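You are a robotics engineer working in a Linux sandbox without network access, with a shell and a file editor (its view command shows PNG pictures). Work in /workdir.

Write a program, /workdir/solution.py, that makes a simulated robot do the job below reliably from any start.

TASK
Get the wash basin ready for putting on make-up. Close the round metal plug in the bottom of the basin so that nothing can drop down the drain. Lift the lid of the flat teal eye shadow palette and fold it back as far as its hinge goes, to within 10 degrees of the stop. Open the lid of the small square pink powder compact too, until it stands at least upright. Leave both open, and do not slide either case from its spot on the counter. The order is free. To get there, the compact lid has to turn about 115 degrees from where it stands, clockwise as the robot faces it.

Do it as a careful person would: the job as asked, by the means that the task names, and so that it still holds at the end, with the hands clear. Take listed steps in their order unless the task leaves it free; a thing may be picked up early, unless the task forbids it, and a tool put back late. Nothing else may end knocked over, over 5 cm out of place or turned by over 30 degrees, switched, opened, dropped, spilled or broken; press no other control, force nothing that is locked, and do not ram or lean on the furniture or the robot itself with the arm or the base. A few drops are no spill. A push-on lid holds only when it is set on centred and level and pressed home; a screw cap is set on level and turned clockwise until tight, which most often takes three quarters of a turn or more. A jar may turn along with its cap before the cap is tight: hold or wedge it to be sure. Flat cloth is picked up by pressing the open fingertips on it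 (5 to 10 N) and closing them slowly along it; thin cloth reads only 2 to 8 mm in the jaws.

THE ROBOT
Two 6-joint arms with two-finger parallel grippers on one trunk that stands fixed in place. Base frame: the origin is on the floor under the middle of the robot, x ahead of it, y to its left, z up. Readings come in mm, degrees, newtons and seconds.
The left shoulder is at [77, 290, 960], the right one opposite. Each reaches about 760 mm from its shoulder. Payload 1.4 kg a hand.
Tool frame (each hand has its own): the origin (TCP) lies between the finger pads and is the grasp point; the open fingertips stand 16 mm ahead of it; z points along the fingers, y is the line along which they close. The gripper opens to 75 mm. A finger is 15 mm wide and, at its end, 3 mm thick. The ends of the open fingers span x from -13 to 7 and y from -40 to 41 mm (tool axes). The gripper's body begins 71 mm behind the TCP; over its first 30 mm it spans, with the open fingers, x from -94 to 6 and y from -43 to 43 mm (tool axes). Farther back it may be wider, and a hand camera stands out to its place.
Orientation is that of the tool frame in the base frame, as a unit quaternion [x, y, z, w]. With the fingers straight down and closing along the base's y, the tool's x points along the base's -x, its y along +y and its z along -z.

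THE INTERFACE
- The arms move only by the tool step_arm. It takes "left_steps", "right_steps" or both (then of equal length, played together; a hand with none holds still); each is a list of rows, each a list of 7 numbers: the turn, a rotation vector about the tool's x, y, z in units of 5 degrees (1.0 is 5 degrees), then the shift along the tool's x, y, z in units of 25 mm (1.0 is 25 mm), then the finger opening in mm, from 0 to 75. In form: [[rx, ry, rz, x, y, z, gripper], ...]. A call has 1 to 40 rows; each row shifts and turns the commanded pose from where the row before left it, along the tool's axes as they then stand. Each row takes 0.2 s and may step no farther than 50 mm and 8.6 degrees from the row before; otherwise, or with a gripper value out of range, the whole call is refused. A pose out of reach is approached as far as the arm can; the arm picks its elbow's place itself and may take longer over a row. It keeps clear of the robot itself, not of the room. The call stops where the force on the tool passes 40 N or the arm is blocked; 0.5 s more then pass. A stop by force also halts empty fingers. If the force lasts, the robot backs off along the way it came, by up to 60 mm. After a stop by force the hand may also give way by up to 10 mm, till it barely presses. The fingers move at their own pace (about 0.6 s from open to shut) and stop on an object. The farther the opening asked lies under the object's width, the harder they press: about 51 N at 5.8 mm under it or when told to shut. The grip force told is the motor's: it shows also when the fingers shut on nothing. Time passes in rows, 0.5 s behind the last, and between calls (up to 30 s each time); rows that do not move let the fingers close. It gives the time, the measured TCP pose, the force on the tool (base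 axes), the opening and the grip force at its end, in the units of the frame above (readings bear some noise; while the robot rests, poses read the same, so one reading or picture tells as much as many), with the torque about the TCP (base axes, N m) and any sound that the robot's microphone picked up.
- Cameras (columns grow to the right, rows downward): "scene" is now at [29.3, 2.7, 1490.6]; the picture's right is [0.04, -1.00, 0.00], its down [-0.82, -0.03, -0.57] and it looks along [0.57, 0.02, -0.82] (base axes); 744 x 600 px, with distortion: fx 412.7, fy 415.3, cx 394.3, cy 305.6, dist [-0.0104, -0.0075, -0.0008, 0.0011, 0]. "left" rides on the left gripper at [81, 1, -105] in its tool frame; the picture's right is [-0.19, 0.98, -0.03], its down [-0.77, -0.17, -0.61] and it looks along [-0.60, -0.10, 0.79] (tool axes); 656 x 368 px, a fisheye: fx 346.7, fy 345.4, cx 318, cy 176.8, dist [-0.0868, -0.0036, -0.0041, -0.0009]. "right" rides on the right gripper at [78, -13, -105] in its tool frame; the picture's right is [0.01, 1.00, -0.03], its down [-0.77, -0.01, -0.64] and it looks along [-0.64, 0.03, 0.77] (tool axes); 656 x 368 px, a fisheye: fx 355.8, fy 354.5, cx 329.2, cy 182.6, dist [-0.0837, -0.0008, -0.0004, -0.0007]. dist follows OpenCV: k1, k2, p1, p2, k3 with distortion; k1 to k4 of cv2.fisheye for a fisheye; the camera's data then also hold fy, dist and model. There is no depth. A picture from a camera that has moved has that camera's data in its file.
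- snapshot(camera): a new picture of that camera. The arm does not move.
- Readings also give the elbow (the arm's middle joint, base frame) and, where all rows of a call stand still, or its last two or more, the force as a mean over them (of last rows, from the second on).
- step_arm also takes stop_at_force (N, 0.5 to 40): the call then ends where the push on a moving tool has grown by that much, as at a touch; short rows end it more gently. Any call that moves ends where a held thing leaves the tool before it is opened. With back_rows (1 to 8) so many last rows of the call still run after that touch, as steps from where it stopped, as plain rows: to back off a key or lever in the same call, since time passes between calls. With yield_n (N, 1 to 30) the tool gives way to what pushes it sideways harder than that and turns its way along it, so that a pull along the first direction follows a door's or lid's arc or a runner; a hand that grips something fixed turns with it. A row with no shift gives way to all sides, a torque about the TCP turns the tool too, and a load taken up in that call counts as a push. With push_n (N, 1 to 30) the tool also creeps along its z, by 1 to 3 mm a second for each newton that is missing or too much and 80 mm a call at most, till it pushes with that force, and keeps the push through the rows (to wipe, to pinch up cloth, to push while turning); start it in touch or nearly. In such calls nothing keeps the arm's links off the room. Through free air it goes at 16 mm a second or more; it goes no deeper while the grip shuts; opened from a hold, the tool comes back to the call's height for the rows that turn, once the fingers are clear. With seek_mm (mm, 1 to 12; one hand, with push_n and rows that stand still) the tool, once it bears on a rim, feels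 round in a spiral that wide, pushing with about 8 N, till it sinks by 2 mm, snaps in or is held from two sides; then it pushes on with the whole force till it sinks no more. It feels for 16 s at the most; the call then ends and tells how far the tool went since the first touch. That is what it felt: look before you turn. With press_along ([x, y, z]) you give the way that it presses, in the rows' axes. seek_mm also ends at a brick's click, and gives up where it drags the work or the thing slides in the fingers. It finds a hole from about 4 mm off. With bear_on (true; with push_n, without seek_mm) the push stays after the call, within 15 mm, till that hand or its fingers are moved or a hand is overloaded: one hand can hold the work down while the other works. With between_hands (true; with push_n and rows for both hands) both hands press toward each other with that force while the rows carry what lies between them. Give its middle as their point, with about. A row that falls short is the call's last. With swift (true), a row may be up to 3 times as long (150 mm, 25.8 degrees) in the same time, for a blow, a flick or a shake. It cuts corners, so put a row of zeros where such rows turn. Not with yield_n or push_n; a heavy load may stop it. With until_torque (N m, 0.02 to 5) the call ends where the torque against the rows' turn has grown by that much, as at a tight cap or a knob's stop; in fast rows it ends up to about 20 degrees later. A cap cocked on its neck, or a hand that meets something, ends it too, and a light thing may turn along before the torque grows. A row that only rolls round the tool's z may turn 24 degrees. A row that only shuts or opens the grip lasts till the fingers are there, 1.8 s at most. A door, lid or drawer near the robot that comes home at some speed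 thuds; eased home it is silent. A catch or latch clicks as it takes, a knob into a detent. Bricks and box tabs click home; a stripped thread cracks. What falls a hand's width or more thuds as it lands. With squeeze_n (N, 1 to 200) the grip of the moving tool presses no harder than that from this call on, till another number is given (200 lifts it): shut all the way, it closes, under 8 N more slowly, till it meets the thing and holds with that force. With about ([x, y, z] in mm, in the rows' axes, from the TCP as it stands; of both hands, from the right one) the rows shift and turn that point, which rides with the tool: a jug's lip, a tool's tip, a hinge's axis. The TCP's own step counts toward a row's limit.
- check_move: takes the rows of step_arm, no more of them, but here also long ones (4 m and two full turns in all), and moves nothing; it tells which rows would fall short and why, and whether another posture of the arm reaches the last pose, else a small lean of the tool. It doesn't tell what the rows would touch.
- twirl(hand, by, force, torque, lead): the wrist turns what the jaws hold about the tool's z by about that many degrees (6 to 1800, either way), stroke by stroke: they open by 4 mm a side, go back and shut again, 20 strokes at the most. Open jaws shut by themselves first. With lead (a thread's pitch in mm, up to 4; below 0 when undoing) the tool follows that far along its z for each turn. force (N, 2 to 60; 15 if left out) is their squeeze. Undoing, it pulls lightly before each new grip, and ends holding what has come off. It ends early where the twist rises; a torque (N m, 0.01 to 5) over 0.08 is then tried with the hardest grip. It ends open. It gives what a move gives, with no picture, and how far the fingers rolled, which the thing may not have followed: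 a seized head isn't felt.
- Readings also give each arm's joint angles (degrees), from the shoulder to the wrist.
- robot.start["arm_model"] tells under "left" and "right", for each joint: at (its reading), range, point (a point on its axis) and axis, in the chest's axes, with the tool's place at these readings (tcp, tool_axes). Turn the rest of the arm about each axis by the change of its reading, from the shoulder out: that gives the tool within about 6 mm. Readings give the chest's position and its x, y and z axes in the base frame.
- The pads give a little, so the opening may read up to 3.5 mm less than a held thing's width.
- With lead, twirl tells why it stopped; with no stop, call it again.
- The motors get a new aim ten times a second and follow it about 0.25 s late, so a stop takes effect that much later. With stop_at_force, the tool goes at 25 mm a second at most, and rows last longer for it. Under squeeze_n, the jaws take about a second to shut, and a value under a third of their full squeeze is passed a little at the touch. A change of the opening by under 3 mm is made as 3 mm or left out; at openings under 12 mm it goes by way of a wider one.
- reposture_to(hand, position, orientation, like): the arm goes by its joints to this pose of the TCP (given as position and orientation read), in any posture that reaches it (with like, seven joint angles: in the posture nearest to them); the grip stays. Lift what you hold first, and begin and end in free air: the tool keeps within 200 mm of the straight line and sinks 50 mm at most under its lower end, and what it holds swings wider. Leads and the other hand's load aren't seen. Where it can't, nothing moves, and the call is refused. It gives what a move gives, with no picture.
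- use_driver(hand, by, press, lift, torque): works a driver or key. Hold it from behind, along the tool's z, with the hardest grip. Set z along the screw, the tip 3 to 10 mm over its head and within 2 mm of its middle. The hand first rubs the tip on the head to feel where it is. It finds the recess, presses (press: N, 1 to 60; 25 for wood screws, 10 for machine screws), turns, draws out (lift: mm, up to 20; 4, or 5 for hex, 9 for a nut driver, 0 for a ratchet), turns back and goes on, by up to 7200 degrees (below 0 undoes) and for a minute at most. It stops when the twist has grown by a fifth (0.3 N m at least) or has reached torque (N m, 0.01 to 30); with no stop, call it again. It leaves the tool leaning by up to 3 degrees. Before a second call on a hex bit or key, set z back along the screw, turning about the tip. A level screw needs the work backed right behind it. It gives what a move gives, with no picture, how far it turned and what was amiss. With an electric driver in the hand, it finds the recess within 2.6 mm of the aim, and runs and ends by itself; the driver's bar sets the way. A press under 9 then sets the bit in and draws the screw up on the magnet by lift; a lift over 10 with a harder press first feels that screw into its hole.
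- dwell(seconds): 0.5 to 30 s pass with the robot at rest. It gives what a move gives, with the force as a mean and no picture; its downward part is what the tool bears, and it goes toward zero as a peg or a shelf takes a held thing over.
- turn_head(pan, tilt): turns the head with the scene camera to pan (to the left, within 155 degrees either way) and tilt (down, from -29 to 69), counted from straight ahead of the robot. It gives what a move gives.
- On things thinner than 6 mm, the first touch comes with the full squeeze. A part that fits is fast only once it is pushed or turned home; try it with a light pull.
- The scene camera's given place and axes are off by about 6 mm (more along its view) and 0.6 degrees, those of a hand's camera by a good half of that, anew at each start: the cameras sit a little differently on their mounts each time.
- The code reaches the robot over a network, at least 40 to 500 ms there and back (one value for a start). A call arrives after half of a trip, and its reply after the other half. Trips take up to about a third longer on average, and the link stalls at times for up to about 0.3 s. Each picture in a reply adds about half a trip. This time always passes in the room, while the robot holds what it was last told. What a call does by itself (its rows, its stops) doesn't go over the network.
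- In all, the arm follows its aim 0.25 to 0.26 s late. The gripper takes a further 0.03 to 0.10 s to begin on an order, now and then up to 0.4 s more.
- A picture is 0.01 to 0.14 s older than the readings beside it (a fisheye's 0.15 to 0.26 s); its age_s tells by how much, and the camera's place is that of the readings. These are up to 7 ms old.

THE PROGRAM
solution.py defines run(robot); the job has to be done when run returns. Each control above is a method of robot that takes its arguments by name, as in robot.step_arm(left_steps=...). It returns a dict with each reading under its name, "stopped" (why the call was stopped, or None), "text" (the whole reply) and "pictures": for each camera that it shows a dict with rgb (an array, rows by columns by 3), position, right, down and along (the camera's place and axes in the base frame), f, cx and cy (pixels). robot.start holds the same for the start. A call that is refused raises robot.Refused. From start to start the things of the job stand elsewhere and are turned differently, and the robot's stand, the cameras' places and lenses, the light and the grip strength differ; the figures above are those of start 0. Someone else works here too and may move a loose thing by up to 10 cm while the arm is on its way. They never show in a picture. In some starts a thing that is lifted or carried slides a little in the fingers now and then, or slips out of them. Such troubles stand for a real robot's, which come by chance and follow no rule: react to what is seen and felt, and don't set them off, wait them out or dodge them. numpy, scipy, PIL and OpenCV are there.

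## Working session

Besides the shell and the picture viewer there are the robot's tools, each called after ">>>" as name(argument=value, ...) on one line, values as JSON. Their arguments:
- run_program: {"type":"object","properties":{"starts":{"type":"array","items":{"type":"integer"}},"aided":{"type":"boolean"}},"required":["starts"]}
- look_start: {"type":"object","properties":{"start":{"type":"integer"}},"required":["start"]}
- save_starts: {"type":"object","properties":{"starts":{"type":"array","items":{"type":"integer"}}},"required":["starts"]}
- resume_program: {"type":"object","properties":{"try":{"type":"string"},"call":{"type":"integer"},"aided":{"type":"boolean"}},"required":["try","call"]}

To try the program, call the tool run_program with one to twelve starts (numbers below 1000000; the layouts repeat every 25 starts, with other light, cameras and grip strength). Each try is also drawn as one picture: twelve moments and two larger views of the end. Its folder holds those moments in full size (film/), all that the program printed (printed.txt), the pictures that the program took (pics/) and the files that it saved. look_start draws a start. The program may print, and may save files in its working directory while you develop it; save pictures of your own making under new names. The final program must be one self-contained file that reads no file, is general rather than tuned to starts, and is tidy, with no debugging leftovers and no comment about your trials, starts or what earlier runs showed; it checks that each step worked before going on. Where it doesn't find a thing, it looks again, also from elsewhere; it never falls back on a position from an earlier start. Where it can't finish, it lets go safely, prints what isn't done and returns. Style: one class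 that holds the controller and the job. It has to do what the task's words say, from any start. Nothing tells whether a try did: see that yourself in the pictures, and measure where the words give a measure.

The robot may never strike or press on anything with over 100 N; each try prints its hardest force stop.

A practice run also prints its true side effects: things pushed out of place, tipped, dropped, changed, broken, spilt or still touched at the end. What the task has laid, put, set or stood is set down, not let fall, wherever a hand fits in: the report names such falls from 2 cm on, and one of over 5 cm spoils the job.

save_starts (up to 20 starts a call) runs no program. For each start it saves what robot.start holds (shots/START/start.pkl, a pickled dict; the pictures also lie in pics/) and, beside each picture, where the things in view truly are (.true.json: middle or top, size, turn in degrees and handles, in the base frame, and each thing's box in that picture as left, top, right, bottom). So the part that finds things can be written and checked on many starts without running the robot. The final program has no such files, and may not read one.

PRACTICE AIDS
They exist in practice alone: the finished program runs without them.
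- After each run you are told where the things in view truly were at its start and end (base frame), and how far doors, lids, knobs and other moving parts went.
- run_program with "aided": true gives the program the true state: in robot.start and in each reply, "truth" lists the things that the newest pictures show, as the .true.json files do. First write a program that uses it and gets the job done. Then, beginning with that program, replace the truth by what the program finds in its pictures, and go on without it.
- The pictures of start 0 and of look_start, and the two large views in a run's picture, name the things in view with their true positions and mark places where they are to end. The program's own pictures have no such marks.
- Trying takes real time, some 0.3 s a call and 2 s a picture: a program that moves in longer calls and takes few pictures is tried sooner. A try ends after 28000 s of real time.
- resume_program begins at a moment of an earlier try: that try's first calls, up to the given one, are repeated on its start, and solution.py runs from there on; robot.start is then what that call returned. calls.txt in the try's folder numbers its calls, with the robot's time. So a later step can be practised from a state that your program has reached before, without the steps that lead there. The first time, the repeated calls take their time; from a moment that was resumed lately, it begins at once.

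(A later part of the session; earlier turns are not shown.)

```bash
cd /workdir && cat src/e_case.py
```

```text
    # ---- gripping a case

    @staticmethod
    def lifting_grips(case):
        if case.kind == "compact":
            choices = [(0, 0, X), (0, 0, Y)]
        else:
            end = CASE_SIZE[case.kind][0] * case.scale / 2 - 10
            choices = product([side * x for x in (22, 36, end) for side in (-1, 1)], (-8, -4, 0, 4, 8), [Y])
        grips = []
        for (x, roll, across), lean, side, deepest in product(choices, range(-60, 61, 4), (1, -1), (12, 9)):
            depth = deepest + abs(lean) / 20 - 1.1 * abs(roll)
            if depth > 5:
                grip = edge_grip(case, x, lean, side, depth, roll=roll, across=across)
                grips.append(changed(grip, cost=grip.cost + 0.5 * abs(roll) + 14 - depth))
        return grips

    @staticmethod
    def lid_places(case):
        end = CASE_SIZE[case.kind][0] * case.scale / 2 - 12
        return product((0,) if case.kind == "compact" else (0, -end / 2, end / 2, -end, end), range(-70, 71, 5), (1, -1))

    def setting_grips(self, case):
        stances = {130: 28, STOP + TIPPED: 0, 103: 6 if case.kind == "compact" else 25, 88: 30, 75: 32, 62: 35, 53: 38, 45: 45}
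        grips = [face_grip(case, *place, stance) for place in self.lid_places(case) for stance in stances]
        return [changed(grip, cost=grip.cost + stances[grip.lid],
                        later=[standing(changed(case, lid=grip.lid), grip.lid, max(0, STOP - grip.lid)) @ grip.frame])
                for grip in grips]

    def folding_grips(self, case):
        places = [place for place in self.lid_places(case) if abs(place[0]) < 35]
        pushes = product(places, (6, 12, 18, 26, 34)) if case.kind == "palette" else ()
        return [lid_spread(case, *way) for way in product(places, (33, 38, 44, 50, 56, 63, 70))] + [lid_push(case, *way) for way in pushes]

    @staticmethod
    def passing_grips(held, up):
        """Pinches on the lid (up = 1) or on the base of a held case that keep clear of the holder's fingers."""
        def cleared(grip):
            return changed(grip, cost=grip.cost + 3 * max(0, 7 - finger_gap(grip.frame, inverse(held.frame))))

        if up < 0:
            places, depth, roll = (-18, 18, -21, 21), 8 * held.scale, 0.7
        else:
            places, depth, roll = ((-22, 22), 6.5, 2) if held.kind == "palette" else ((0,), 7, -2)
        return [min((cleared(edge_grip(held, x, lean, side, depth, up, roll)) for x in places), key=lambda grip: grip.cost)
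                for lean, side in product((-34, -17, 17, 34), (1, -1))]

    def best_grip(self, frame, grips, hands=HANDS):
        """The hand and the grip that suit a case in this pose best; without any, the score is minus infinity."""
        best = SimpleNamespace(score=-np.inf)
        for grip, hand in product(sorted(grips, key=lambda grip: grip.cost), hands):
            postures = [joints_for(hand, frame @ tool) for tool in (grip.frame, *grip.later[-1:])]
            slack = min(self.slack(q) for q in postures)
            score = min(slack, 25) - 2 * max(0, 14 - slack) - grip.cost
            if slack > 3 and score > best.score:
                gap = min(self.clearance(hand, q) for q in (*postures, joints_for(hand, frame @ grip.way[0])))
                score -= max(0, 35 - gap) + 5 * max(0, 19 - gap)
                if gap > 0 and score > best.score and all(self.slack(joints_for(hand, frame @ tool)) > 2 for tool in grip.way):
                    best = changed(grip, hand=hand, score=score)
        return best

    def approach(self, case, grip, any_lid=False):
        """Follows a grip's way in, steering by the hand's camera. Returns the case as last seen."""
        def placed(tool):
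            return case.frame @ lid_swing(case, case.lid - grip.lid if grip.part in ("lid", "faces") else 0) @ tool

        def missing(tool):
            return apply(inverse(placed(tool)) @ self.tool(hand), TIP) - TIP

        if grip.score == -np.inf:
            raise RuntimeError(f"the {case.kind} is out of the fingers' reach")
        hand, planned = grip.hand, case
        self.opening[hand] = 75.0
        start = inverse(case.frame) @ self.aside(hand, case.frame @ stand_off(case, grip))
        self.travel(hand, self.posture(hand, case.frame @ start))
        case = self.track(hand, case, FAR, least=0.4, any_lid=any_lid)
        if self.held and abs(case.lid - grip.lid) > 20:
            self.held[OTHER[hand]].lid = case.lid
            raise LidMisjudged("the lid doesn't stand as expected")
        self.homes.setdefault(case.kind, planned)
        self.opening[hand] = grip.opening
        outward = grip.normal @ grip.frame[:3, :3]
        self.exits[hand] = outward + unit(EYE - TIP)
        for share in (0.2, 0.65) if grip.rise > 10 else (0, 0.3, 0.65):
            self.settle(hand, placed((1 - share) * start + share * grip.way[0]), tries=2, within=4, mm=15)
            case = self.track(hand, case, NEAR)
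        self.untouched, way, index, again = (self.seen, case), [*grip.way, grip.way[-1]], 0, False
        for _ in range(3 * len(way) + 6):
            target = placed(way[index])
            along = unit(np.cross(target[:3, 1], target[:3, :3] @ outward))
            target[:3, 3] += along * np.clip((apply(self.tool(hand), TIP) - apply(target, TIP)) @ along, -1, 1)
            self.settle(hand, target, tries=3, mm=4)
            case = self.track(hand, case, NEAR)
            if grip.span * case.scale > TIGHT and index >= len(way) - 2 and missing(way[index]) @ outward > 2.5:
                self.press_on(hand, case.frame[:3, :3] @ grip.normal * (-6 if self.held else -8))
                case = self.track(hand, case, NEAR)
            miss = missing(way[index])
            caught = grip.span > 0 and miss @ outward > 5.5
            if caught and again:
                index, again = 0, False
            else:
                again = caught or (not again and index == 0 and np.linalg.norm(miss * [1, 2, 1]) > 6)
                index += not again
            if index >= len(way) - (np.linalg.norm(miss) < 3):
                return case
        raise RuntimeError(f"the {hand} fingers don't get round the {case.kind}")

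    def take(self, case, grip, any_lid=False):
        """Pinches the case. Returns where it stood before it was touched, as this arm reads it."""
        case, hand = self.approach(case, grip, any_lid), grip.hand
        expected = grip.span * case.scale
        width = self.grip(hand, max(0, expected - 9), squeeze_n=20) + 0.4
        if width < expected - 6:
            self.grip(hand, grip.opening)
            self.settle(hand, self.tool(hand) @ pose(-6 * unit(self.exits[hand])), tries=2, mm=4)
            width = self.grip(hand, max(0, expected - 9), squeeze_n=20) + 0.4
        if abs(width - expected) > 2.5 + 0.04 * expected * (not self.held):
            raise RuntimeError(f"the {hand} hand has missed the {case.kind}")
        if not self.held and not case.lid:
            case = rescaled(self.seen, case, width / grip.span)
        width = self.grip(hand, 0, squeeze_n=200)
        self.held[hand] = changed(case, frame=inverse(self.tool(hand)) @ case.frame, grip=grip, width=width)
        self.review(hand)
        return rescaled(*self.untouched, case.scale).frame

    def review(self, hand, swing=3):
        """Looks how the case lies in the hand. Only a hand on the lid's faces sees how far it is open."""
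        held = self.held[hand]
        if held.grip.part == "faces":
            self.held[hand], spread = clamped(held, swing)
            case = self.track(hand, self.carried(hand), spread, least=0)
        else:
            case = changed(self.track(hand, self.carried(hand), NEAR, least=0), lid=held.lid)
        self.held[hand] = changed(case, frame=inverse(self.tool(hand)) @ case.frame)
        return self.held[hand]

    def carried(self, hand):
        return changed(self.held[hand], frame=self.tool(hand) @ self.held[hand].frame)

    def release(self, hand):
        """Lets go of what the hand holds, if anything, and draws the fingers away from the work."""
        self.grip(hand, self.held.pop(hand).grip.opening if hand in self.held else 75)
        self.withdraw(hand)

    def withdraw(self, hand):
        if hand in self.exits:
            away = self.aside(hand, self.aim[hand] @ pose(70 * unit(self.exits.pop(hand))))
            self.move(hand, *[chain(hand, self.posture(hand, tool))[0] for tool in self.line(hand, away, mm=10)])

    def lift(self, hand, height=40):
        start, aim = self.tool(hand), self.aim[hand]
        self.move(hand, pose(50 * Z) @ aim, mm=5)
        if self.tool(hand)[2, 3] < start[2, 3] + 12:
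            self.move(hand, aim)
            self.release(hand)
            raise RuntimeError("the case doesn't come off the counter")
        self.move(hand, self.aside(hand, pose((height - 30) * Z) @ self.aim[hand] @ pose(-20 * Z)), mm=10)

    def set_down(self, hand, home, stance):
        """Stands the case on a spot, front edge first and its lid at this angle to the counter, and lets go."""
        def over(height, droop=0):
            return pose(height * Z) @ home @ standing(held, stance, droop) @ inverse(held.frame)

        held = self.held[hand]
        above = over(42, max(0, held.lid - stance)) @ pose(30 * unit(EYE - TIP))
        self.travel(hand, self.posture(hand, self.aside(hand, above)))
        held = self.review(hand, swing=12)
        pivot, droop = apply(held.frame, hinge(held)), max(0, held.lid - stance)
        self.settle(hand, over(14, droop), pivot)
        for angle in np.arange(droop, 10, -12):
            self.settle(hand, over(2, angle), pivot, tries=1, mm=3)
        for height in (-3, -9, -15):
            self.settle(hand, over(height), pivot, tries=1, mm=2)
            if apply(self.tool(hand), pivot)[2] > apply(over(height), pivot)[2] + 3.5:
                break
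        self.lids[held.kind] = min(stance, held.lid, STOP)
        self.release(hand)

    # ---- working with both hands

    def meeting(self, holder, held, grips, swing):
        """The other hand's best grip on a held case, with the posture in which the holder offers it."""
        hand = OTHER[holder]
        now = np.r_[self.joints(holder), self.joints(hand)]

        def stations(grip):
            hold, half = inverse(held.frame), lid_swing(held, swing / 2)
            away = pose(35 * grip.normal) @ grip.frame @ pose(35 * unit(EYE - TIP))
            return [(hold, grip.frame), (inverse(half) @ hold, half @ grip.frame),
                    (hold, stand_off(held, grip)), (inverse(half) @ hold, half @ away)]

        def merit(frame, index, floor):
            score = -grips[index].cost - from_box(frame[:3, 3], [320, -150, 980], [450, 150, 1200])
            score -= 60 * (held.lid > 30) * max(0, -0.1 - (frame @ turn(X, -swing / 2))[2, 2])
            postures, ease = [], 30
            for side, tool in zip((holder, hand) * 4, np.concatenate(tools[index])):
                q = joints_for(side, frame @ tool)
                ease = min(ease, self.slack(q), 82 - abs(q[4] - 90), 165 - q[2])
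                postures.append((side, q))
                if score + 1.5 * ease < floor:
                    return -np.inf
            score += 1.5 * ease - 0.02 * np.abs(np.r_[postures[0][1], postures[1][1]] - now).sum()
            if score > floor:
                gap = min(sphere_gap(self.spheres(*a), self.spheres(*b)) for a, b in zip(postures[::2], postures[1::2]))
                score += min(0, gap - 25) + min(0, *(self.clearance(*item) - 50 for item in postures))
            return score

        tools, found = [stations(grip) for grip in grips], [(-100, pose(), 0)] * 4
        for rotation in Rotation.random(2500, self.chance).as_matrix():
            frame = pose(self.chance.uniform([330, -120, 990], [440, 120, 1180]), rotation)
            found += [(merit(frame, index, found[3][0]), frame, index) for index in range(len(grips))]
            found = sorted(found, key=lambda item: -item[0])[:4]
        for size, rank in product(np.linspace(1, 0.2, 150), range(4)):
            score, frame, index = found[rank]
            frame = nudge(size * self.chance.normal(size=6) * np.repeat([20, 10], 3), frame[:3, 3]) @ frame
            found[rank] = max(found[rank], (merit(frame, index, score), frame, index), key=lambda item: item[0])
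        score, frame, index = max(found, key=lambda item: item[0])
        return changed(grips[index], hand=hand, score=score, offer=joints_for(holder, frame @ inverse(held.frame)))

    def base_grips(self, held, setting):
        """Pinches on the base, the dearer the worse the other hand can reach the lid's faces later on."""
        grips, faces = self.passing_grips(held, -1), [face_grip(held, *setting.place, AJAR)]
        for grip in grips:
            ajar = changed(held, frame=inverse(grip.frame), lid=AJAR)
            grip.cost += max(0, 20 - self.meeting(OTHER[setting.hand], ajar, faces, STOP - AJAR).score)
        return grips

    def join(self, holder, grips, swing=0, any_lid=False):
        """The free hand takes one of these grips on the case that the holder has."""
        grip = self.meeting(holder, self.held[holder], grips, swing)
        if grip.score + grip.cost < -15:
            raise RuntimeError("the hands find no place to meet")
        self.travel(grip.hand, PARKED)
        self.travel(holder, grip.offer)
        self.review(holder)
        self.take(self.carried(holder), grip, any_lid)

    def unfold(self, upper, degrees):
        """Turns the lid, which the upper hand holds, and the base apart."""
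        paths = {}
        for hand in HANDS:
            held, end = self.held[hand], degrees / 2 if hand == upper else -degrees / 2
            paths[hand] = [self.aim[hand] @ held.frame @ lid_swing(held, angle) @ inverse(held.frame) for angle in np.linspace(0, end, 20)]
        for held in self.held.values():
            held.lid += degrees
        self.held[upper].frame = self.held[upper].frame @ lid_swing(self.held[upper], -degrees)
        if self.follow(paths):
            raise RuntimeError("the hands were stopped while turning the lid")

    def open_in_hands(self, setting):
        """One hand holds the base of the lifted case while the other turns the lid, and ends up carrying the case by it."""
        upper, lower, unsure = setting.hand, OTHER[setting.hand], False
        for _ in range(14):
            if not self.held:
                raise RuntimeError("the case has slipped from the fingers")
            try:
                if upper in self.held and self.held[upper].grip.part == "faces":
                    self.release(lower)
                    return self.travel(lower, PARKED)
                if lower not in self.held:
                    self.release(lower)
                    self.join(upper, self.base_grips(self.review(upper), setting), any_lid=unsure)
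                self.release(upper)
                held = self.review(lower)
                if held.lid < 35:
                    self.join(lower, self.passing_grips(held, 1), AJAR - held.lid, unsure)
                    self.unfold(upper, AJAR - self.held[upper].lid)
                else:
                    self.join(lower, [face_grip(held, *setting.place, held.lid)], STOP - held.lid, unsure)
                    self.unfold(upper, STOP - 2 - self.held[upper].lid)
                unsure = False
            except RuntimeError as trouble:
                print(f"Trying again, as {trouble}.")
                unsure = not isinstance(trouble, LidMisjudged)
        raise RuntimeError("the hands don't get the lid open")
```

```bash
cd /workdir && cat src/g_run.py
```

```text
    # ---- turning the palette

    def pushing_rotations(self, case, step):
        """Turns of the tool, in the base frame, with the fingers slanting down toward a case."""
        angles = list(product(range(-30, 31, step), range(110, 161, 5), range(-90, 91, 15)))
        toward = axes(Z, case.frame[:3, 3] - shoulder(self.nearer_hand(case)))
        return toward @ Rotation.from_euler("ZYZ", angles, degrees=True).as_matrix()

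    def turning_plan(self, case, spot, degrees, ease):
        """The cost and the first of up to three pushes that turn the palette by an angle and keep it on its spot."""
        def stray(before, frame):
            left = apply(inverse(self.room) @ frame, corners)[:, 1]
            out, way = np.linalg.norm(frame[:2, 3] - [spot[:2], before[:2, 3]], axis=1)
            return 4 + 0.2 * way + max(0, out - 18) ** 2 / 8 + max(0, left.max() - SIDE_WALL) + 2 * max(0, 240 - left.mean())

        corners = np.r_[CASE_SIZE[case.kind], 0] * case.scale / 2 * list(product((-1, 1), (-1, 1), [0]))
        away = unit((spot - shoulder(self.nearer_hand(case)))[:2])
        pushes, plans = [push for sixths in range(1, 7) for push in rim_pushes(case, degrees * sixths / 6)], []
        for plan in (plan for count in (1, 2, 3) for plan in product(pushes, repeat=count)):
            if abs(sum(push.degrees for push in plan) - degrees) < 0.1:
                frames = list(accumulate([case.frame] + [push.motion for push in plan], np.matmul))
                offset = frames[-1][:2, 3] - spot[:2]
                plans.append((sum(map(stray, frames, frames[1:])) + 0.4 * np.linalg.norm(offset) + max(0, offset @ away), plan, frames))
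        best = (np.inf, None)
        for cost, plan, frames in sorted(plans, key=lambda item: item[0]):
            for push, *ends in zip(plan, frames, frames[1:]):
                for frame in ends:
                    if cost < min(best[0], 120):
                        tip = apply(frame, push.point + push.outward * (5 + 12 * max(0, frame[:2, :3] @ push.outward @ away)))
                        cost += 0.4 * max(0, 15 - ease(*(tip[:2] / 8).round() * 8))
            if cost < min(best[0], 120):
                best = cost, plan[0]
        return best

    def shove(self, case, angles):
        """Makes the first push toward the easiest of these turns. Returns the palette as it then lies and the turn's sense."""
        @cache
        def ease(x, y):
            pokes = [side_push(rotation, 6, LID_TOP * Z, ORIGIN, []) for rotation in self.pushing_rotations(case, 30)]
            return self.best_grip(pose([x, y, spot[2]]), pokes, [hand]).score

        hand, spot = self.nearer_hand(case), self.homes.get(case.kind, case).frame[:3, 3]
        push = min((self.turning_plan(case, spot, angle, ease) for angle in angles), key=lambda plan: plan[0], default=(0, None))[1]
        if push is None:
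            return case, 0
        motions = [turn(Z, angle, push.pivot) for angle in np.linspace(0, push.degrees, 5)[1:]]
        ways = product(case.frame[:3, :3].T @ self.pushing_rotations(case, 15), (6, 11))
        grip = self.best_grip(case.frame, [side_push(*way, push.point, push.outward, motions) for way in ways], [hand])
        frame = self.approach(case, grip).frame
        for tool in grip.later:
            self.settle(hand, frame @ tool, tries=2, within=3, mm=4)
        self.move(hand, pose(30 * Z) @ self.aim[hand], mm=8)
        self.withdraw(hand)
        self.travel(hand, PARKED)
        return self.spot_again(case), np.sign(push.degrees)

    def swivel(self, case):
        """Turns the palette on its spot if the jaws can't get across it as it lies. Returns it as it then lies."""
        def score(frame):
            return self.best_grip(frame, grips, [self.nearer_hand(case)]).score

        grips, spot, senses = self.lifting_grips(case), self.homes.get(case.kind, case).frame[:3, 3], (1, -1)
        for count in range(11):
            if case.kind == "compact" or not any(senses) or score(case.frame) > (-8 - 1.5 * count if count else -22):
                break
            home = pose(spot, case.frame[:3, :3])
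            goals = [max((score(home @ turn(Z, sense * angle)) - angle, sense * (angle + 4)) for angle in range(10, 91, 5))
                     for sense in senses]
            case, *senses = self.shove(case, [angle for worth, angle in goals if worth > -100])
        return case

    def swivel_back(self, kind):
        """Turns a palette that has stayed shut back to the way it lay."""
        case = self.inspect(kind)
        for _ in range(10):
            angle = twist(inverse(case.frame) @ self.homes[kind].frame)[2]
            if abs(angle) < 10:
                return
            case, sense = self.shove(case, [angle])
            if not sense:
                break
        raise RuntimeError("the fingers don't get it round")

    # ---- the job

    def pick_up(self, kind):
        """Lifts a shut case. Returns the grip for setting it down again and its spot as that arm reads it."""
        case = self.swivel(self.inspect(kind))
        home = self.off_wall(self.homes.get(kind, case)).frame
        lifting, setting = max(([self.best_grip(case.frame, self.lifting_grips(case), [hand]),
                                 self.best_grip(home, self.setting_grips(case), [hand])] for hand in HANDS),
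                               key=lambda pair: pair[0].score + pair[1].score)
        if setting.score == -np.inf:
            raise RuntimeError("no hand could set it down open")
        spot = self.take(case, lifting)
        self.lift(lifting.hand)
        return setting, spot @ inverse(case.frame) @ home

    def straighten(self, case, grip, error):
        """Lifts the open case by its lid and sets it on its spot anew."""
        self.take(case, grip)
        spot = self.carried(grip.hand).frame @ nudge(0.8 * np.r_[error[:3, 3], twist(error)])
        self.lift(grip.hand, 20 + STOP - case.lid)
        self.review(grip.hand, swing=30)
        self.set_down(grip.hand, spot, case.lid + TIPPED / 2)

    def spread(self, hand, stroke):
        """Parts the fingers and shuts them again; the lower tip presses down where it is while the upper one makes the stroke."""
        start = self.aim[hand]
        for share in np.linspace(0, 1, 7):
            self.opening[hand] = share * np.linalg.norm(stroke)
            self.move(hand, self.loaded(hand, pose(share / 2 * stroke) @ start, -2 * Z), mm=5)
        self.opening[hand] = 0.0
        self.move(hand, *[pose(stroke / 2) @ start] * 3, mm=8)

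    def fold_back(self, case):
        """Turns the half-open lid farther back, with the fingers between it and the base."""
        grip = self.best_grip(case.frame, self.folding_grips(case))
        case, hand = self.approach(case, grip), grip.hand
        if grip.stroke is None:
            for tool in grip.later:
                self.settle(hand, case.frame @ tool, tries=2, within=2, mm=4)
        else:
            self.spread(hand, case.frame[:3, :3] @ grip.stroke)
        self.exits[hand] = unit(EYE - TIP) + 0.7 * lid_swing(case, STOP / 2)[:3, 1] @ grip.frame[:3, :3]
        self.withdraw(hand)
        self.grip(hand, 50)
        fits = [self.track(hand, changed(case, lid=lid), 1.5 * NEAR, least=0) for lid in np.linspace(15, STOP - 2, 5)]
        self.lids[case.kind] = min(fits, key=lambda fit: fit.miss).lid

    def open_case(self, kind):
        for attempt in range(6):
            if self.lids.get(kind, 0) < NEARLY_SHUT:
                setting, spot = self.pick_up(kind)
                self.open_in_hands(setting)
                self.set_down(setting.hand, spot, setting.lid)
            home = self.off_wall(self.homes[kind])
            case = self.from_above(changed(home, lid=self.lids[kind]))
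            error, self.lids[kind] = inverse(case.frame) @ home.frame, case.lid
            astray = max(np.linalg.norm(error[:2, 3]), abs(twist(error)[2]))
            if case.lid < NEARLY_SHUT:
                continue
            grip = self.best_grip(case.frame, [face_grip(case, *place, case.lid) for place in self.lid_places(case)])
            if astray > 14 + attempt and grip.score > -60:
                self.straighten(case, grip, error)
            elif astray > 22:
                raise RuntimeError("it stands off its spot")
            elif case.lid < OPEN_ENOUGH[kind]:
                self.fold_back(case)
            else:
                return
        raise RuntimeError("it doesn't stay wide open on its spot")

    def lay_down(self, hand):
        """Lays a case that can't be opened on its spot, else in the bowl, in whatever way the hand can."""
        held = self.held[hand]
        home = self.homes[held.kind].frame
        places = (home, pose(self.room[:3, 3] - (PLUG_DEPTH - 15) * Z, home[:3, :3]))
        for place, tilt, yaw in product(places, (0, 180, 60, -60, 120, -120), sorted(range(-180, 180, 15), key=abs)):
            frame = place @ turn(Z, yaw) @ turn(X, tilt)
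            frame[2, 3] += place[2, 3] + 10 - case_spheres(changed(held, frame=frame))[:, 2].min()
            postures = [joints_for(hand, pose(height * Z) @ frame @ inverse(held.frame)) for height in (0, 50)]
            if all(self.slack(q) > 6 and self.clearance(hand, q) > 15 for q in postures):
                return self.set_down(hand, frame, held.lid)
        raise RuntimeError(f"there is no place to lay the {held.kind} down")

    def clear_hands(self):
        for hand in sorted(HANDS, key=lambda side: (side in self.held, side in self.held and self.held[side].grip.part != "base")):
            if list(self.held) == [hand]:
                self.lay_down(hand)
            self.release(hand)
            self.travel(hand, PARKED)

    def attempt(self, name, step, *arguments):
        """Tries a step up to three times and leaves the hands clear. Tells whether it is done."""
        for tries_left in (2, 1, 0):
            try:
                try:
                    step(*arguments)
                finally:
                    self.clear_hands()
                return True
            except (RuntimeError, self.robot.Refused) as trouble:
                print(f"{'Trying again' if tries_left else 'Not done'}: {name}, as {trouble}.")
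        return False

    def work(self):
        if self.attempt("finding the plug and the cases, and so the whole job", self.survey):
            self.attempt("closing the plug", self.close_plug)
            for kind in ("compact", "palette"):
                self.attempt(f"opening the {kind}", self.open_case, kind)
            if "palette" in self.homes and self.lids.get("palette", 0) < NEARLY_SHUT:
                self.attempt("putting the shut palette straight", self.swivel_back, "palette")


def run(robot):
    Basin(robot).work()
```

```bash
cd /workdir && cat src/c_robot.py src/d_job.py src/f_plug.py
```

```text
class LidMisjudged(RuntimeError):
    """A look has shown the lid at another angle than was planned for."""


class Basin:
    """The controller and the job."""

    def __init__(self, robot):
        self.robot = robot
        self.state = dict(robot.start)
        self.aim = {hand: self.tool(hand) for hand in HANDS}
        self.opening = {hand: 75.0 for hand in HANDS}
        self.way = {hand: np.zeros(6) for hand in HANDS}
        self.mount = {}
        self.held = {}
        self.seen = self.first_view = self.untouched = self.room = None
        self.bottle_front = 20
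        self.homes = {}
        self.lids = {}
        self.exits = {}
        self.chance = np.random.default_rng(0)

    # ---- readings

    def tool(self, hand):
        return pose(self.state[hand + "_position"], Rotation.from_quat(self.state[hand + "_orientation"]).as_matrix())

    def joints(self, hand):
        read = np.delete(self.state[hand + "_joint angles"], 2)
        return read + np.clip(joints_for(hand, self.tool(hand)) - read, -0.3, 0.3) / 3

    def width(self, hand):
        return self.state[hand + "_gripper_width"]

    def lag(self, hand):
        """How far each joint stays behind its aim."""
        return joints_for(hand, self.aim[hand]) - self.joints(hand)

    def check_holds(self):
        lost = [self.held.pop(hand) for hand, held in list(self.held.items()) if self.width(hand) < 0.6 * held.width]
        if lost:
            raise RuntimeError(f"the {lost[0].kind} has slipped from a hand")

    def look(self, name):
        self.state.update(self.robot.snapshot(camera=name))
        shot = self.state["pictures"][name]
        u, _, v = np.linalg.svd(np.column_stack([shot["right"], shot["down"], shot["along"]]))
        camera = self.tool(name) @ self.mount[name] if name in self.mount else pose(shot["position"], u @ v)
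        matrix = np.array([[shot["f"], 0, shot["cx"]], [0, shot["fy"], shot["cy"]], [0, 0, 1]])
        self.seen = SimpleNamespace(rgb=np.asarray(shot["rgb"], np.float32), camera=camera, matrix=matrix,
                                    dist=np.array(shot["dist"], float), fisheye=shot["model"] == "fisheye")
        return self.seen

    # ---- motion

    def follow(self, paths, **options):
        """Plays a list of poses for each hand named. Returns why it stopped early, or None."""
        count = max(len(path) for path in paths.values())
        for first in range(0, count, 40):
            steps, aims = {}, {}
            for hand, path in paths.items():
                aims[hand], steps[hand + "_steps"] = self.aim[hand], []
                for index in range(first, min(count, first + 40)):
                    target = path[min(index, len(path) - 1)]
                    change = inverse(aims[hand]) @ target
                    steps[hand + "_steps"].append(np.r_[twist(change) / 5, change[:3, 3] / 25, self.opening[hand]].tolist())
                    turned = joints_for(hand, target) - joints_for(hand, aims[hand])
                    aims[hand], self.way[hand] = target, np.clip(self.way[hand] + turned / JOINT_PLAY, -1, 1)
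            self.state.update(self.robot.step_arm(**steps, **options))
            self.aim.update(aims)
            reason = self.state["stopped"] or ("out of reach" if "out of reach" in self.state["text"] else None)
            if reason:
                self.aim.update({hand: self.tool(hand) for hand in paths})
            self.check_holds()
            if reason:
                return reason
        return None

    def line(self, hand, *targets, mm=25, degrees=6):
        """Poses on straight lines from the hand's aim through the targets."""
        start, path = self.aim[hand], []
        for target in targets:
            shift, spun = target[:3, 3] - start[:3, 3], twist(target @ inverse(start))
            count = int(max(np.linalg.norm(shift) / mm, np.linalg.norm(spun) / degrees)) + 1
            path += [nudge(np.r_[shift, spun] * step / count, start[:3, 3]) @ start for step in range(1, count + 1)]
            start = target
        return path

    def sweep(self, hand, *postures):
        """Poses that take the joints evenly from the hand's aim through the postures."""
        start, path = joints_for(hand, self.aim[hand]), []
        for posture in postures:
            count = int(np.abs(posture - start).max() / 5) + 1
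            path += [chain(hand, q)[0] for q in np.linspace(start, posture, count + 1)[1:]]
            start = posture
        return self.line(hand, *path, mm=48, degrees=8.4)

    def move(self, hand, *targets, mm=25, degrees=6, **options):
        return self.follow({hand: self.line(hand, *targets, mm=mm, degrees=degrees)}, **options)

    def grip(self, hand, opening, **options):
        self.opening[hand] = float(opening)
        self.follow({hand: [self.aim[hand]] * 2}, **options)
        return self.width(hand)

    @staticmethod
    def loaded(hand, tool, force):
        """The aim at which the soft arm, staying in this pose, exerts a force with its fingertips."""
        q = joints_for(hand, tool)
        return chain(hand, q + np.degrees(force @ jacobian(hand, q, TIP)[:3] / JOINT_STIFFNESS))[0]

    def press_on(self, hand, force):
        """Pushes with the fingertips for a moment. A hand that holds the work pushes back."""
        shares = np.r_[np.linspace(0, 1, 9), 1, 1, np.linspace(1, 0.15, 6)]
        self.follow({side: [self.loaded(side, self.aim[side], share * (force if side == hand else -force)) for share in shares]
                     for side in (hand, *self.held)})

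    def settle(self, hand, target, point=TIP, tries=4, within=1.5, mm=8):
        """Brings a tool point to its place in the target pose, leaving the last millimetres to the light joints."""
        goal, wanted = apply(target, point), self.posture(hand, target, point)
        for _ in range(tries):
            q, here = self.joints(hand), apply(self.tool(hand), point)
            change = wanted - q
            coarse = np.linalg.norm(goal - here) > 9 or abs(change[1:4].sum()) > 3.5 or np.abs(change[[0, 4, 5]]).max() > 4
            change *= np.abs(change) > ([0.35, 0.5, 0, 0, 0, 0.4] if coarse else [0.5, 90, 90, 90, 0, 0.6])
            rest = goal - here - apply(chain(hand, q + change)[0], point) + apply(chain(hand, q)[0], point)
            light = np.radians(jacobian(hand, q + change, point)[:3]) * [0, 0, 1, 1, 1, 0]
            change += light.T @ np.linalg.solve(light @ light.T + 0.3 * np.eye(3), rest - 0.3 * (not coarse) * (goal - here))
            lead = self.lag(hand) + JOINT_PLAY * (np.sign(change) - self.way[hand]) * (np.abs(change) > 0.5)
            lead = np.clip(lead, -MOST_LEAD, MOST_LEAD)
            count = int(max(np.linalg.norm(goal - here) / mm, np.abs(change).max() / 4)) + 1
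            postures = [q + lead + change * min(1, step / count) for step in range(1, count + 2)]
            eased = postures[-1] - JOINT_PLAY * np.eye(6)[1] * (np.sign(change[1]) or self.way[hand][1])
            path = [chain(hand, posture)[0] for posture in postures + [eased, eased]]
            if self.move(hand, *path, mm=45) or "leant" in self.state["text"]:
                raise RuntimeError(f"the {hand} arm is in something's way")
            if np.linalg.norm(apply(self.tool(hand), point) - goal) < within:
                return

    # ---- planning

    @staticmethod
    def spheres(hand, posture):
        """Centres and radii of spheres that cover the arm down to the gripper's body."""
        tool, points, directions = chain(hand, posture)
        motor = apply(pose(points[4], axes(-MIRROR[hand] * directions[4], directions[3])), list(product((-17, 17), (-17, 17), [81])))
        centres = np.vstack([apply(tool, HAND_SPHERES[:, :3]), motor, np.linspace(points[2], points[3], 5)])
        return centres, np.r_[HAND_SPHERES[:, 3], [16] * 4, 50, [42] * 4]

    def room_gap(self, points):
        """Distance of points from the robot's table, the walls and the fittings behind the bowl."""
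        p = apply(inverse(self.room), points)
        taps = from_box(p, [60, -115, 0], [220, 60, 95])
        shelf = from_box(p, [135, -270, 215], [220, -85, 440])
        bottle = from_box(p, [self.bottle_front, -250, 0], [220, -155, 185])
        switches = from_box(p, [-290, 315, 360], [-190, 340, 440])
        table = from_box(points, [-200, -520, 880], [200, 520, 922])
        wall = 340 - p[:, 1] + np.maximum(0, -450 - p[:, 0])
        return np.min([wall, 205 - p[:, 0], taps, shelf, bottle, switches, table], axis=0)

    def clearance(self, hand, posture):
        """The arm's distance from the room; the counter, whose height is seen best, counts as 15 mm lower."""
        centres, radii = self.spheres(hand, posture)
        p = apply(inverse(self.room), centres)
        p[:, 2] += PLUG_DEPTH * np.maximum(0, 1 - (((p[:, :2] - [-22, 10]) / [130, 200]) ** 2).sum(1)) ** 0.75
        counter = from_box(p, [-240, -285, -800], [220, 340, 0])
        return (np.minimum(self.room_gap(centres), 15 + np.where(counter > 0, counter, p[:, 2])) - radii).min()

    @staticmethod
    def slack(posture):
        """Degrees left to the nearest joint limit, or millimetres to the stretched arm."""
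        bend = posture[2] - STRAIGHT_ELBOW
        return min((posture - JOINT_RANGE[:, 0]).min(), (JOINT_RANGE[:, 1] - posture).min(), bend * abs(bend) / 51)

    def posture(self, hand, target, point=TIP):
        """The joints for a pose. Where it is just out of reach, the tool tilts about a point, mostly in the jaws' plane."""
        def tilted(x):
            return joints_for(hand, target @ nudge(np.r_[ORIGIN, x * [0.25, 1, 0.25]], point))

        x = least_squares(lambda x: np.r_[x / 5, max(0, 5 - self.slack(tilted(x)))], ORIGIN).x
        if self.slack(tilted(x)) < 1 or np.linalg.norm(x) > 30:
            raise RuntimeError("a pose is out of reach")
        return tilted(x)

    def aside(self, hand, target):
        """A pose in free air, shifted as far as it takes to keep the arm clear of the room."""
        def crowding(shift):
            return np.r_[shift / 8, max(0, 25 - self.clearance(hand, joints_for(hand, pose(shift) @ target)))]

        return pose(least_squares(crowding, ORIGIN).x) @ target

    def viewpoints(self, hand, target, distance=230):
        """Postures from which the hand's camera sees a point, the best first."""
        found = []
        for azimuth, elevation, roll, more in product(range(0, 360, 20), (40, 50, 60, 70), (-60, -30, 0, 30, 60), (0, 60)):
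            sight = spin(2, np.radians(azimuth)) @ spin(1, np.radians(elevation)) @ X
            rotation = axes(sight, -Z) @ spin(2, np.radians(roll)) @ spin(1, np.radians(45))
            posture = joints_for(hand, pose(target - (distance + more) * sight - rotation @ EYE, rotation))
            if self.slack(posture) > 6 and self.clearance(hand, posture) > 35:
                found.append((0.15 * abs(roll) + 0.15 * more + 0.05 * abs(posture[5]) - elevation, posture))
        return [posture for _, posture in sorted(found, key=lambda item: item[0])]

    def tip_spheres(self, hand, posture):
        """Centres and radii of spheres that cover the fingers and what they hold."""
        balls = np.vstack([FINGER_SPHERES] + ([case_spheres(self.held[hand])] if hand in self.held else []))
        return apply(chain(hand, posture)[0], balls[:, :3]), balls[:, 3]

    def route(self, hand, goal):
        """Postures that lead to a goal, by a detour where the room or the other arm is in the way."""
        def parts(side, posture):
            return [np.concatenate(both) for both in zip(self.spheres(side, posture), self.tip_spheres(side, posture))]

        def margins(posture):
            centres, radii = self.tip_spheres(hand, posture)
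            free = (np.minimum(self.room_gap(centres), centres[:, 2] - self.room[2, 3] - 70) - radii).min()
            upright = (chain(hand, posture)[0] @ held.frame)[2, 2] if held and held.grip.part == "faces" else 1
            return self.clearance(hand, posture), free, sphere_gap(parts(hand, posture), other), 40 + 50 * upright

        def risk(stations):
            gaps = np.array([margins(q) for a, b in zip(stations, stations[1:]) for q in np.linspace(a, b, 10)])
            gone = np.cumsum(np.repeat(np.abs(np.diff(stations, axis=0)).max(1), 10) / 9 * (np.arange(len(gaps)) % 10 > 0))[:, None]
            wanted = np.minimum(np.minimum(gaps[0] + 0.5 * gone, gaps[-1] + 0.5 * (gone[-1] - gone)), 40)
            return (wanted - gaps).max()

        held, other = self.held.get(hand), parts(OTHER[hand], self.joints(OTHER[hand]))
        best, least = np.linspace(self.joints(hand), goal, 4), np.inf
        for attempt in range(250):
            trial = best.copy()
            if attempt:
                trial[1:3] += self.chance.uniform() * (self.chance.normal(0, 14, (2, 6)) + self.chance.uniform(0, 0.4) * (PARKED - best[1:3]))
                trial[1:3] = np.clip(trial[1:3], JOINT_RANGE[:, 0] + [14, 14, 25, 14, 14, 14], JOINT_RANGE[:, 1] - 14)
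            cost = risk(trial)
            if cost < least - 1:
                best, least = trial, cost
            if least < 4:
                break
        return best[1:]

    def travel(self, hand, goal):
        for _ in range(3):
            if np.abs(goal - self.joints(hand)).max() < 2:
                return
            reason = self.follow({hand: self.sweep(hand, *self.route(hand, goal))})
            if reason and "force" in reason:
                break
            if not reason:
                # In free air a large lag can only mean that the aim on record has drifted from the robot's own.
                self.aim[hand] = chain(hand, self.joints(hand) + np.clip(self.lag(hand), -MOST_LEAD / 2, MOST_LEAD / 2))[0]
                return
        raise RuntimeError(f"the {hand} arm was stopped on its way")

    # ---- finding things

    def spot(self, kind):
        """Finds a shut case with the head's camera, turning the head and the arms aside if need be."""
        for attempt, pan in enumerate((None, 15, 45, -15)):
            if pan is not None:
                self.state.update(self.robot.turn_head(pan=pan, tilt=52))
            if attempt > 1:
                self.follow({hand: self.sweep(hand, PARKED - [0, 0, 8 * attempt, 0, 0, 0]) for hand in HANDS})
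            view = self.look("scene")
            case = spot_case(view, kind, USUAL_COUNTER_HEIGHT)
            if case is not None:
                return changed(case, tab=tab_evidence(view, case))
        raise RuntimeError(f"the {kind} is nowhere to be seen")

    def spot_again(self, case):
        """Finds the shut palette after it has turned by less than a right angle."""
        found = self.spot(case.kind)
        return changed(found, frame=found.frame @ turn(Z, 180 * (found.frame[:3, 1] @ case.frame[:3, 1] < 0)))

    def survey(self):
        """Sets the room's frame: over the plug on the counter's level, x toward the taps."""
        self.calibrate()
        palette, compact = (self.spot(kind).frame[:3, 3] for kind in CASE_SIZE)
        view = self.first_view = self.seen
        plug, clearness = spot_plug(view, (palette + compact) / 2 - PLUG_DEPTH * Z, 230)
        if clearness < 0.025:
            raise RuntimeError("the plug is nowhere to be seen")
        heading = edge_heading(view, plug + PLUG_DEPTH * Z)
        turns = [spin(2, heading + quarter * np.pi / 2) for quarter in range(4)]
        self.room = pose(plug + PLUG_DEPTH * Z, max(turns, key=lambda r: r[:, 1] @ (palette - compact)))
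        self.bottle_front = max(20, apply(inverse(self.room), compact)[0] + 55)

    def calibrate(self):
        """Raises the hands and finds how their cameras sit, from the fingertips against changing backgrounds."""
        views = {hand: [] for hand in HANDS}
        for swing in (60, 45, 30, 15, 0):
            self.follow({hand: self.sweep(hand, PARKED + [0, 0, 0, swing, 0, 0]) for hand in HANDS})
            for hand in HANDS:
                views[hand].append(self.look(hand))
        for hand, (*others, view) in views.items():
            light = np.percentile([each.rgb.max(-1) for each in (*others, view)], 75, axis=0)
            self.mount[hand] = fit_mount(view, light, inverse(self.tool(hand)) @ view.camera)

    def track(self, name, case, spread, least=0.18, any_lid=False):
        """The case as a new picture shows it; the columns of spread are the changes that are to be expected."""
        view, spread = self.look(name), spread * np.r_[np.ones(6), bool(case.lid)]
        rough = match_case(view, case, spread, any_lid) if case.lid or any_lid or spread.max() > 5 else case
        fit = fit_case(view, rough, np.clip(spread, -5, 5), (5, 3, 3) if rough.lid else (12, 6, 4, 3))
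        if fit.support < 0.7 and rough is case:
            other = fit_case(view, match_case(view, case, 2 * spread), spread, (8, 4, 3))
            fit = other if other.miss < fit.miss - 0.15 else fit
        if fit.support < least:
            raise RuntimeError(f"the {name} camera has lost the {case.kind}")
        return fit

    @staticmethod
    def nearer_hand(case):
        return min(HANDS, key=lambda hand: np.linalg.norm(case.frame[:3, 3] - shoulder(hand)))

    def inspect(self, kind):
        """Finds a case and, from close by, the side that bears its tab."""
        case = self.spot(kind)
        centre = apply(case.frame, LID_TOP * Z)
        hand = self.nearer_hand(case)
        postures, tab = self.viewpoints(hand, centre), case.tab
        for _ in range(4):
            if not postures:
                break
            self.travel(hand, postures[0])
            close = self.track(hand, case, FAR, least=0.5)
            tab = tab + tab_evidence(self.seen, close)
            if np.diff(np.sort(tab))[-1] > 0.12:
                break
            eyes = [apply(chain(hand, q)[0], EYE) for q in postures]
            postures = [q for q, eye in zip(postures, eyes) if np.linalg.norm(eye - eyes[0]) > 50]
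        self.travel(hand, PARKED)
        if np.linalg.norm(self.spot(kind).frame[:3, 3] - case.frame[:3, 3]) > 5:
            raise RuntimeError(f"the {kind} has been moved")
        return changed(case, frame=case.frame @ turn(Z, 90 * np.argmax(tab)))

    def off_wall(self, case):
        """The case shifted by as little as its lid needs to fold back beside the wall."""
        lid = apply(lid_swing(case, STOP), rounded_box(*CASE_SIZE[case.kind], HINGE_HEIGHT, LID_TOP) * case.scale)
        excess = max(0, apply(inverse(self.room) @ case.frame, lid)[:, 1].max() - SIDE_WALL)
        return changed(case, frame=pose(-excess * self.room[:3, 1]) @ case.frame)

    def from_above(self, case):
        """The case where the head's camera sees it on the counter, with the arms out of the way."""
        for hand in HANDS:
            self.travel(hand, PARKED)
        return self.track("scene", case, ON_COUNTER, least=0.15)


    # ---- the plug

    def pointing(self, point):
        """The hand and the turn of its tool that suit pressing down on a point best."""
        best = (-np.inf, None, None)
        for lean, hand, azimuth, roll in product(range(15, 61, 5), HANDS, range(-90, 91, 15), range(-180, 180, 10)):
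            rotation = spin(2, np.radians(azimuth)) @ spin(1, np.radians(180 - lean)) @ spin(2, np.radians(roll))
            score = -0.4 * lean - 0.6 * np.degrees(np.arccos(rotation[2] @ unit(EYE - TIP)))
            if score + 95 > best[0]:
                shifts = (ORIGIN, 40 * Z, 20 * Z - 70 * rotation[:, 2])
                postures = [joints_for(hand, pose(point - rotation @ TIP + shift, rotation)) for shift in shifts]
                slack = min(self.slack(q) for q in postures)
                if slack > 3:
                    gap = min(self.clearance(hand, q) for q in postures)
                    score += 1.5 * min(slack, 35) + min(gap, 40) + 2 * min(0, gap - 30)
                    best = max(best, (score, hand, rotation), key=lambda item: item[0])
        if best[1] is None:
            raise RuntimeError("the plug is out of reach")
        return best[1:]

    def press_down(self, hand, target, force):
        """Lowers the fingertips over a pose until they touch, presses and lifts them. Returns the level they got to."""
        self.settle(hand, pose(40 * Z) @ target, tries=3)
        for height in range(24, -41, -8):
            self.settle(hand, pose(height * Z) @ target, tries=1, mm=4)
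            if apply(self.tool(hand), TIP)[2] > apply(target, TIP)[2] + height + 11:
                break
        self.move(hand, *[self.loaded(hand, self.tool(hand), -force * Z)] * 2, mm=5)
        level = apply(self.tool(hand), TIP)[2]
        self.move(hand, self.tool(hand), pose(45 * Z) @ self.tool(hand), mm=12)
        return level

    def close_plug(self):
        """Presses on the plug with shut fingertips until the head's camera sees that it has gone all the way down."""
        centre = self.room[:3, 3] - PLUG_DEPTH * Z
        (hand, rotation), cap, drops = self.pointing(centre), centre + PLUG_TRAVEL * Z, [0]
        self.opening[hand] = 0.0
        for force in (7, 12, 18, 26):
            for height, back in ((50, 90), (20, 70)):
                self.travel(hand, self.posture(hand, pose(centre + height * Z, rotation) @ pose(-back * Z - TIP)))
                plug = fit_plug(self.look(hand), centre)
                if plug.clearness < 0.7:
                    raise RuntimeError(f"the {hand} camera doesn't make out the plug")
                # Until the bowl has been touched, the flange's size helps to tell how far off it is.
                eye = self.seen.camera[:3, 3]
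                centre = eye + (plug.centre - eye) / plug.scale ** (0.4 * (len(drops) == 1))
            centre[2] = self.press_down(hand, pose(centre, rotation) @ pose(-TIP), force)
            self.move(hand, self.aside(hand, self.aim[hand] @ pose(-80 * Z)))
            self.travel(hand, PARKED)
            drops.append(cap_drop(self.first_view, self.look("scene"), cap))
            if drops[-1] > PLUG_TRAVEL - 1.2 or PLUG_TRAVEL / 2 < drops[-1] < drops[-2] + 0.7:
                return
        raise RuntimeError("the plug doesn't stay down")
```

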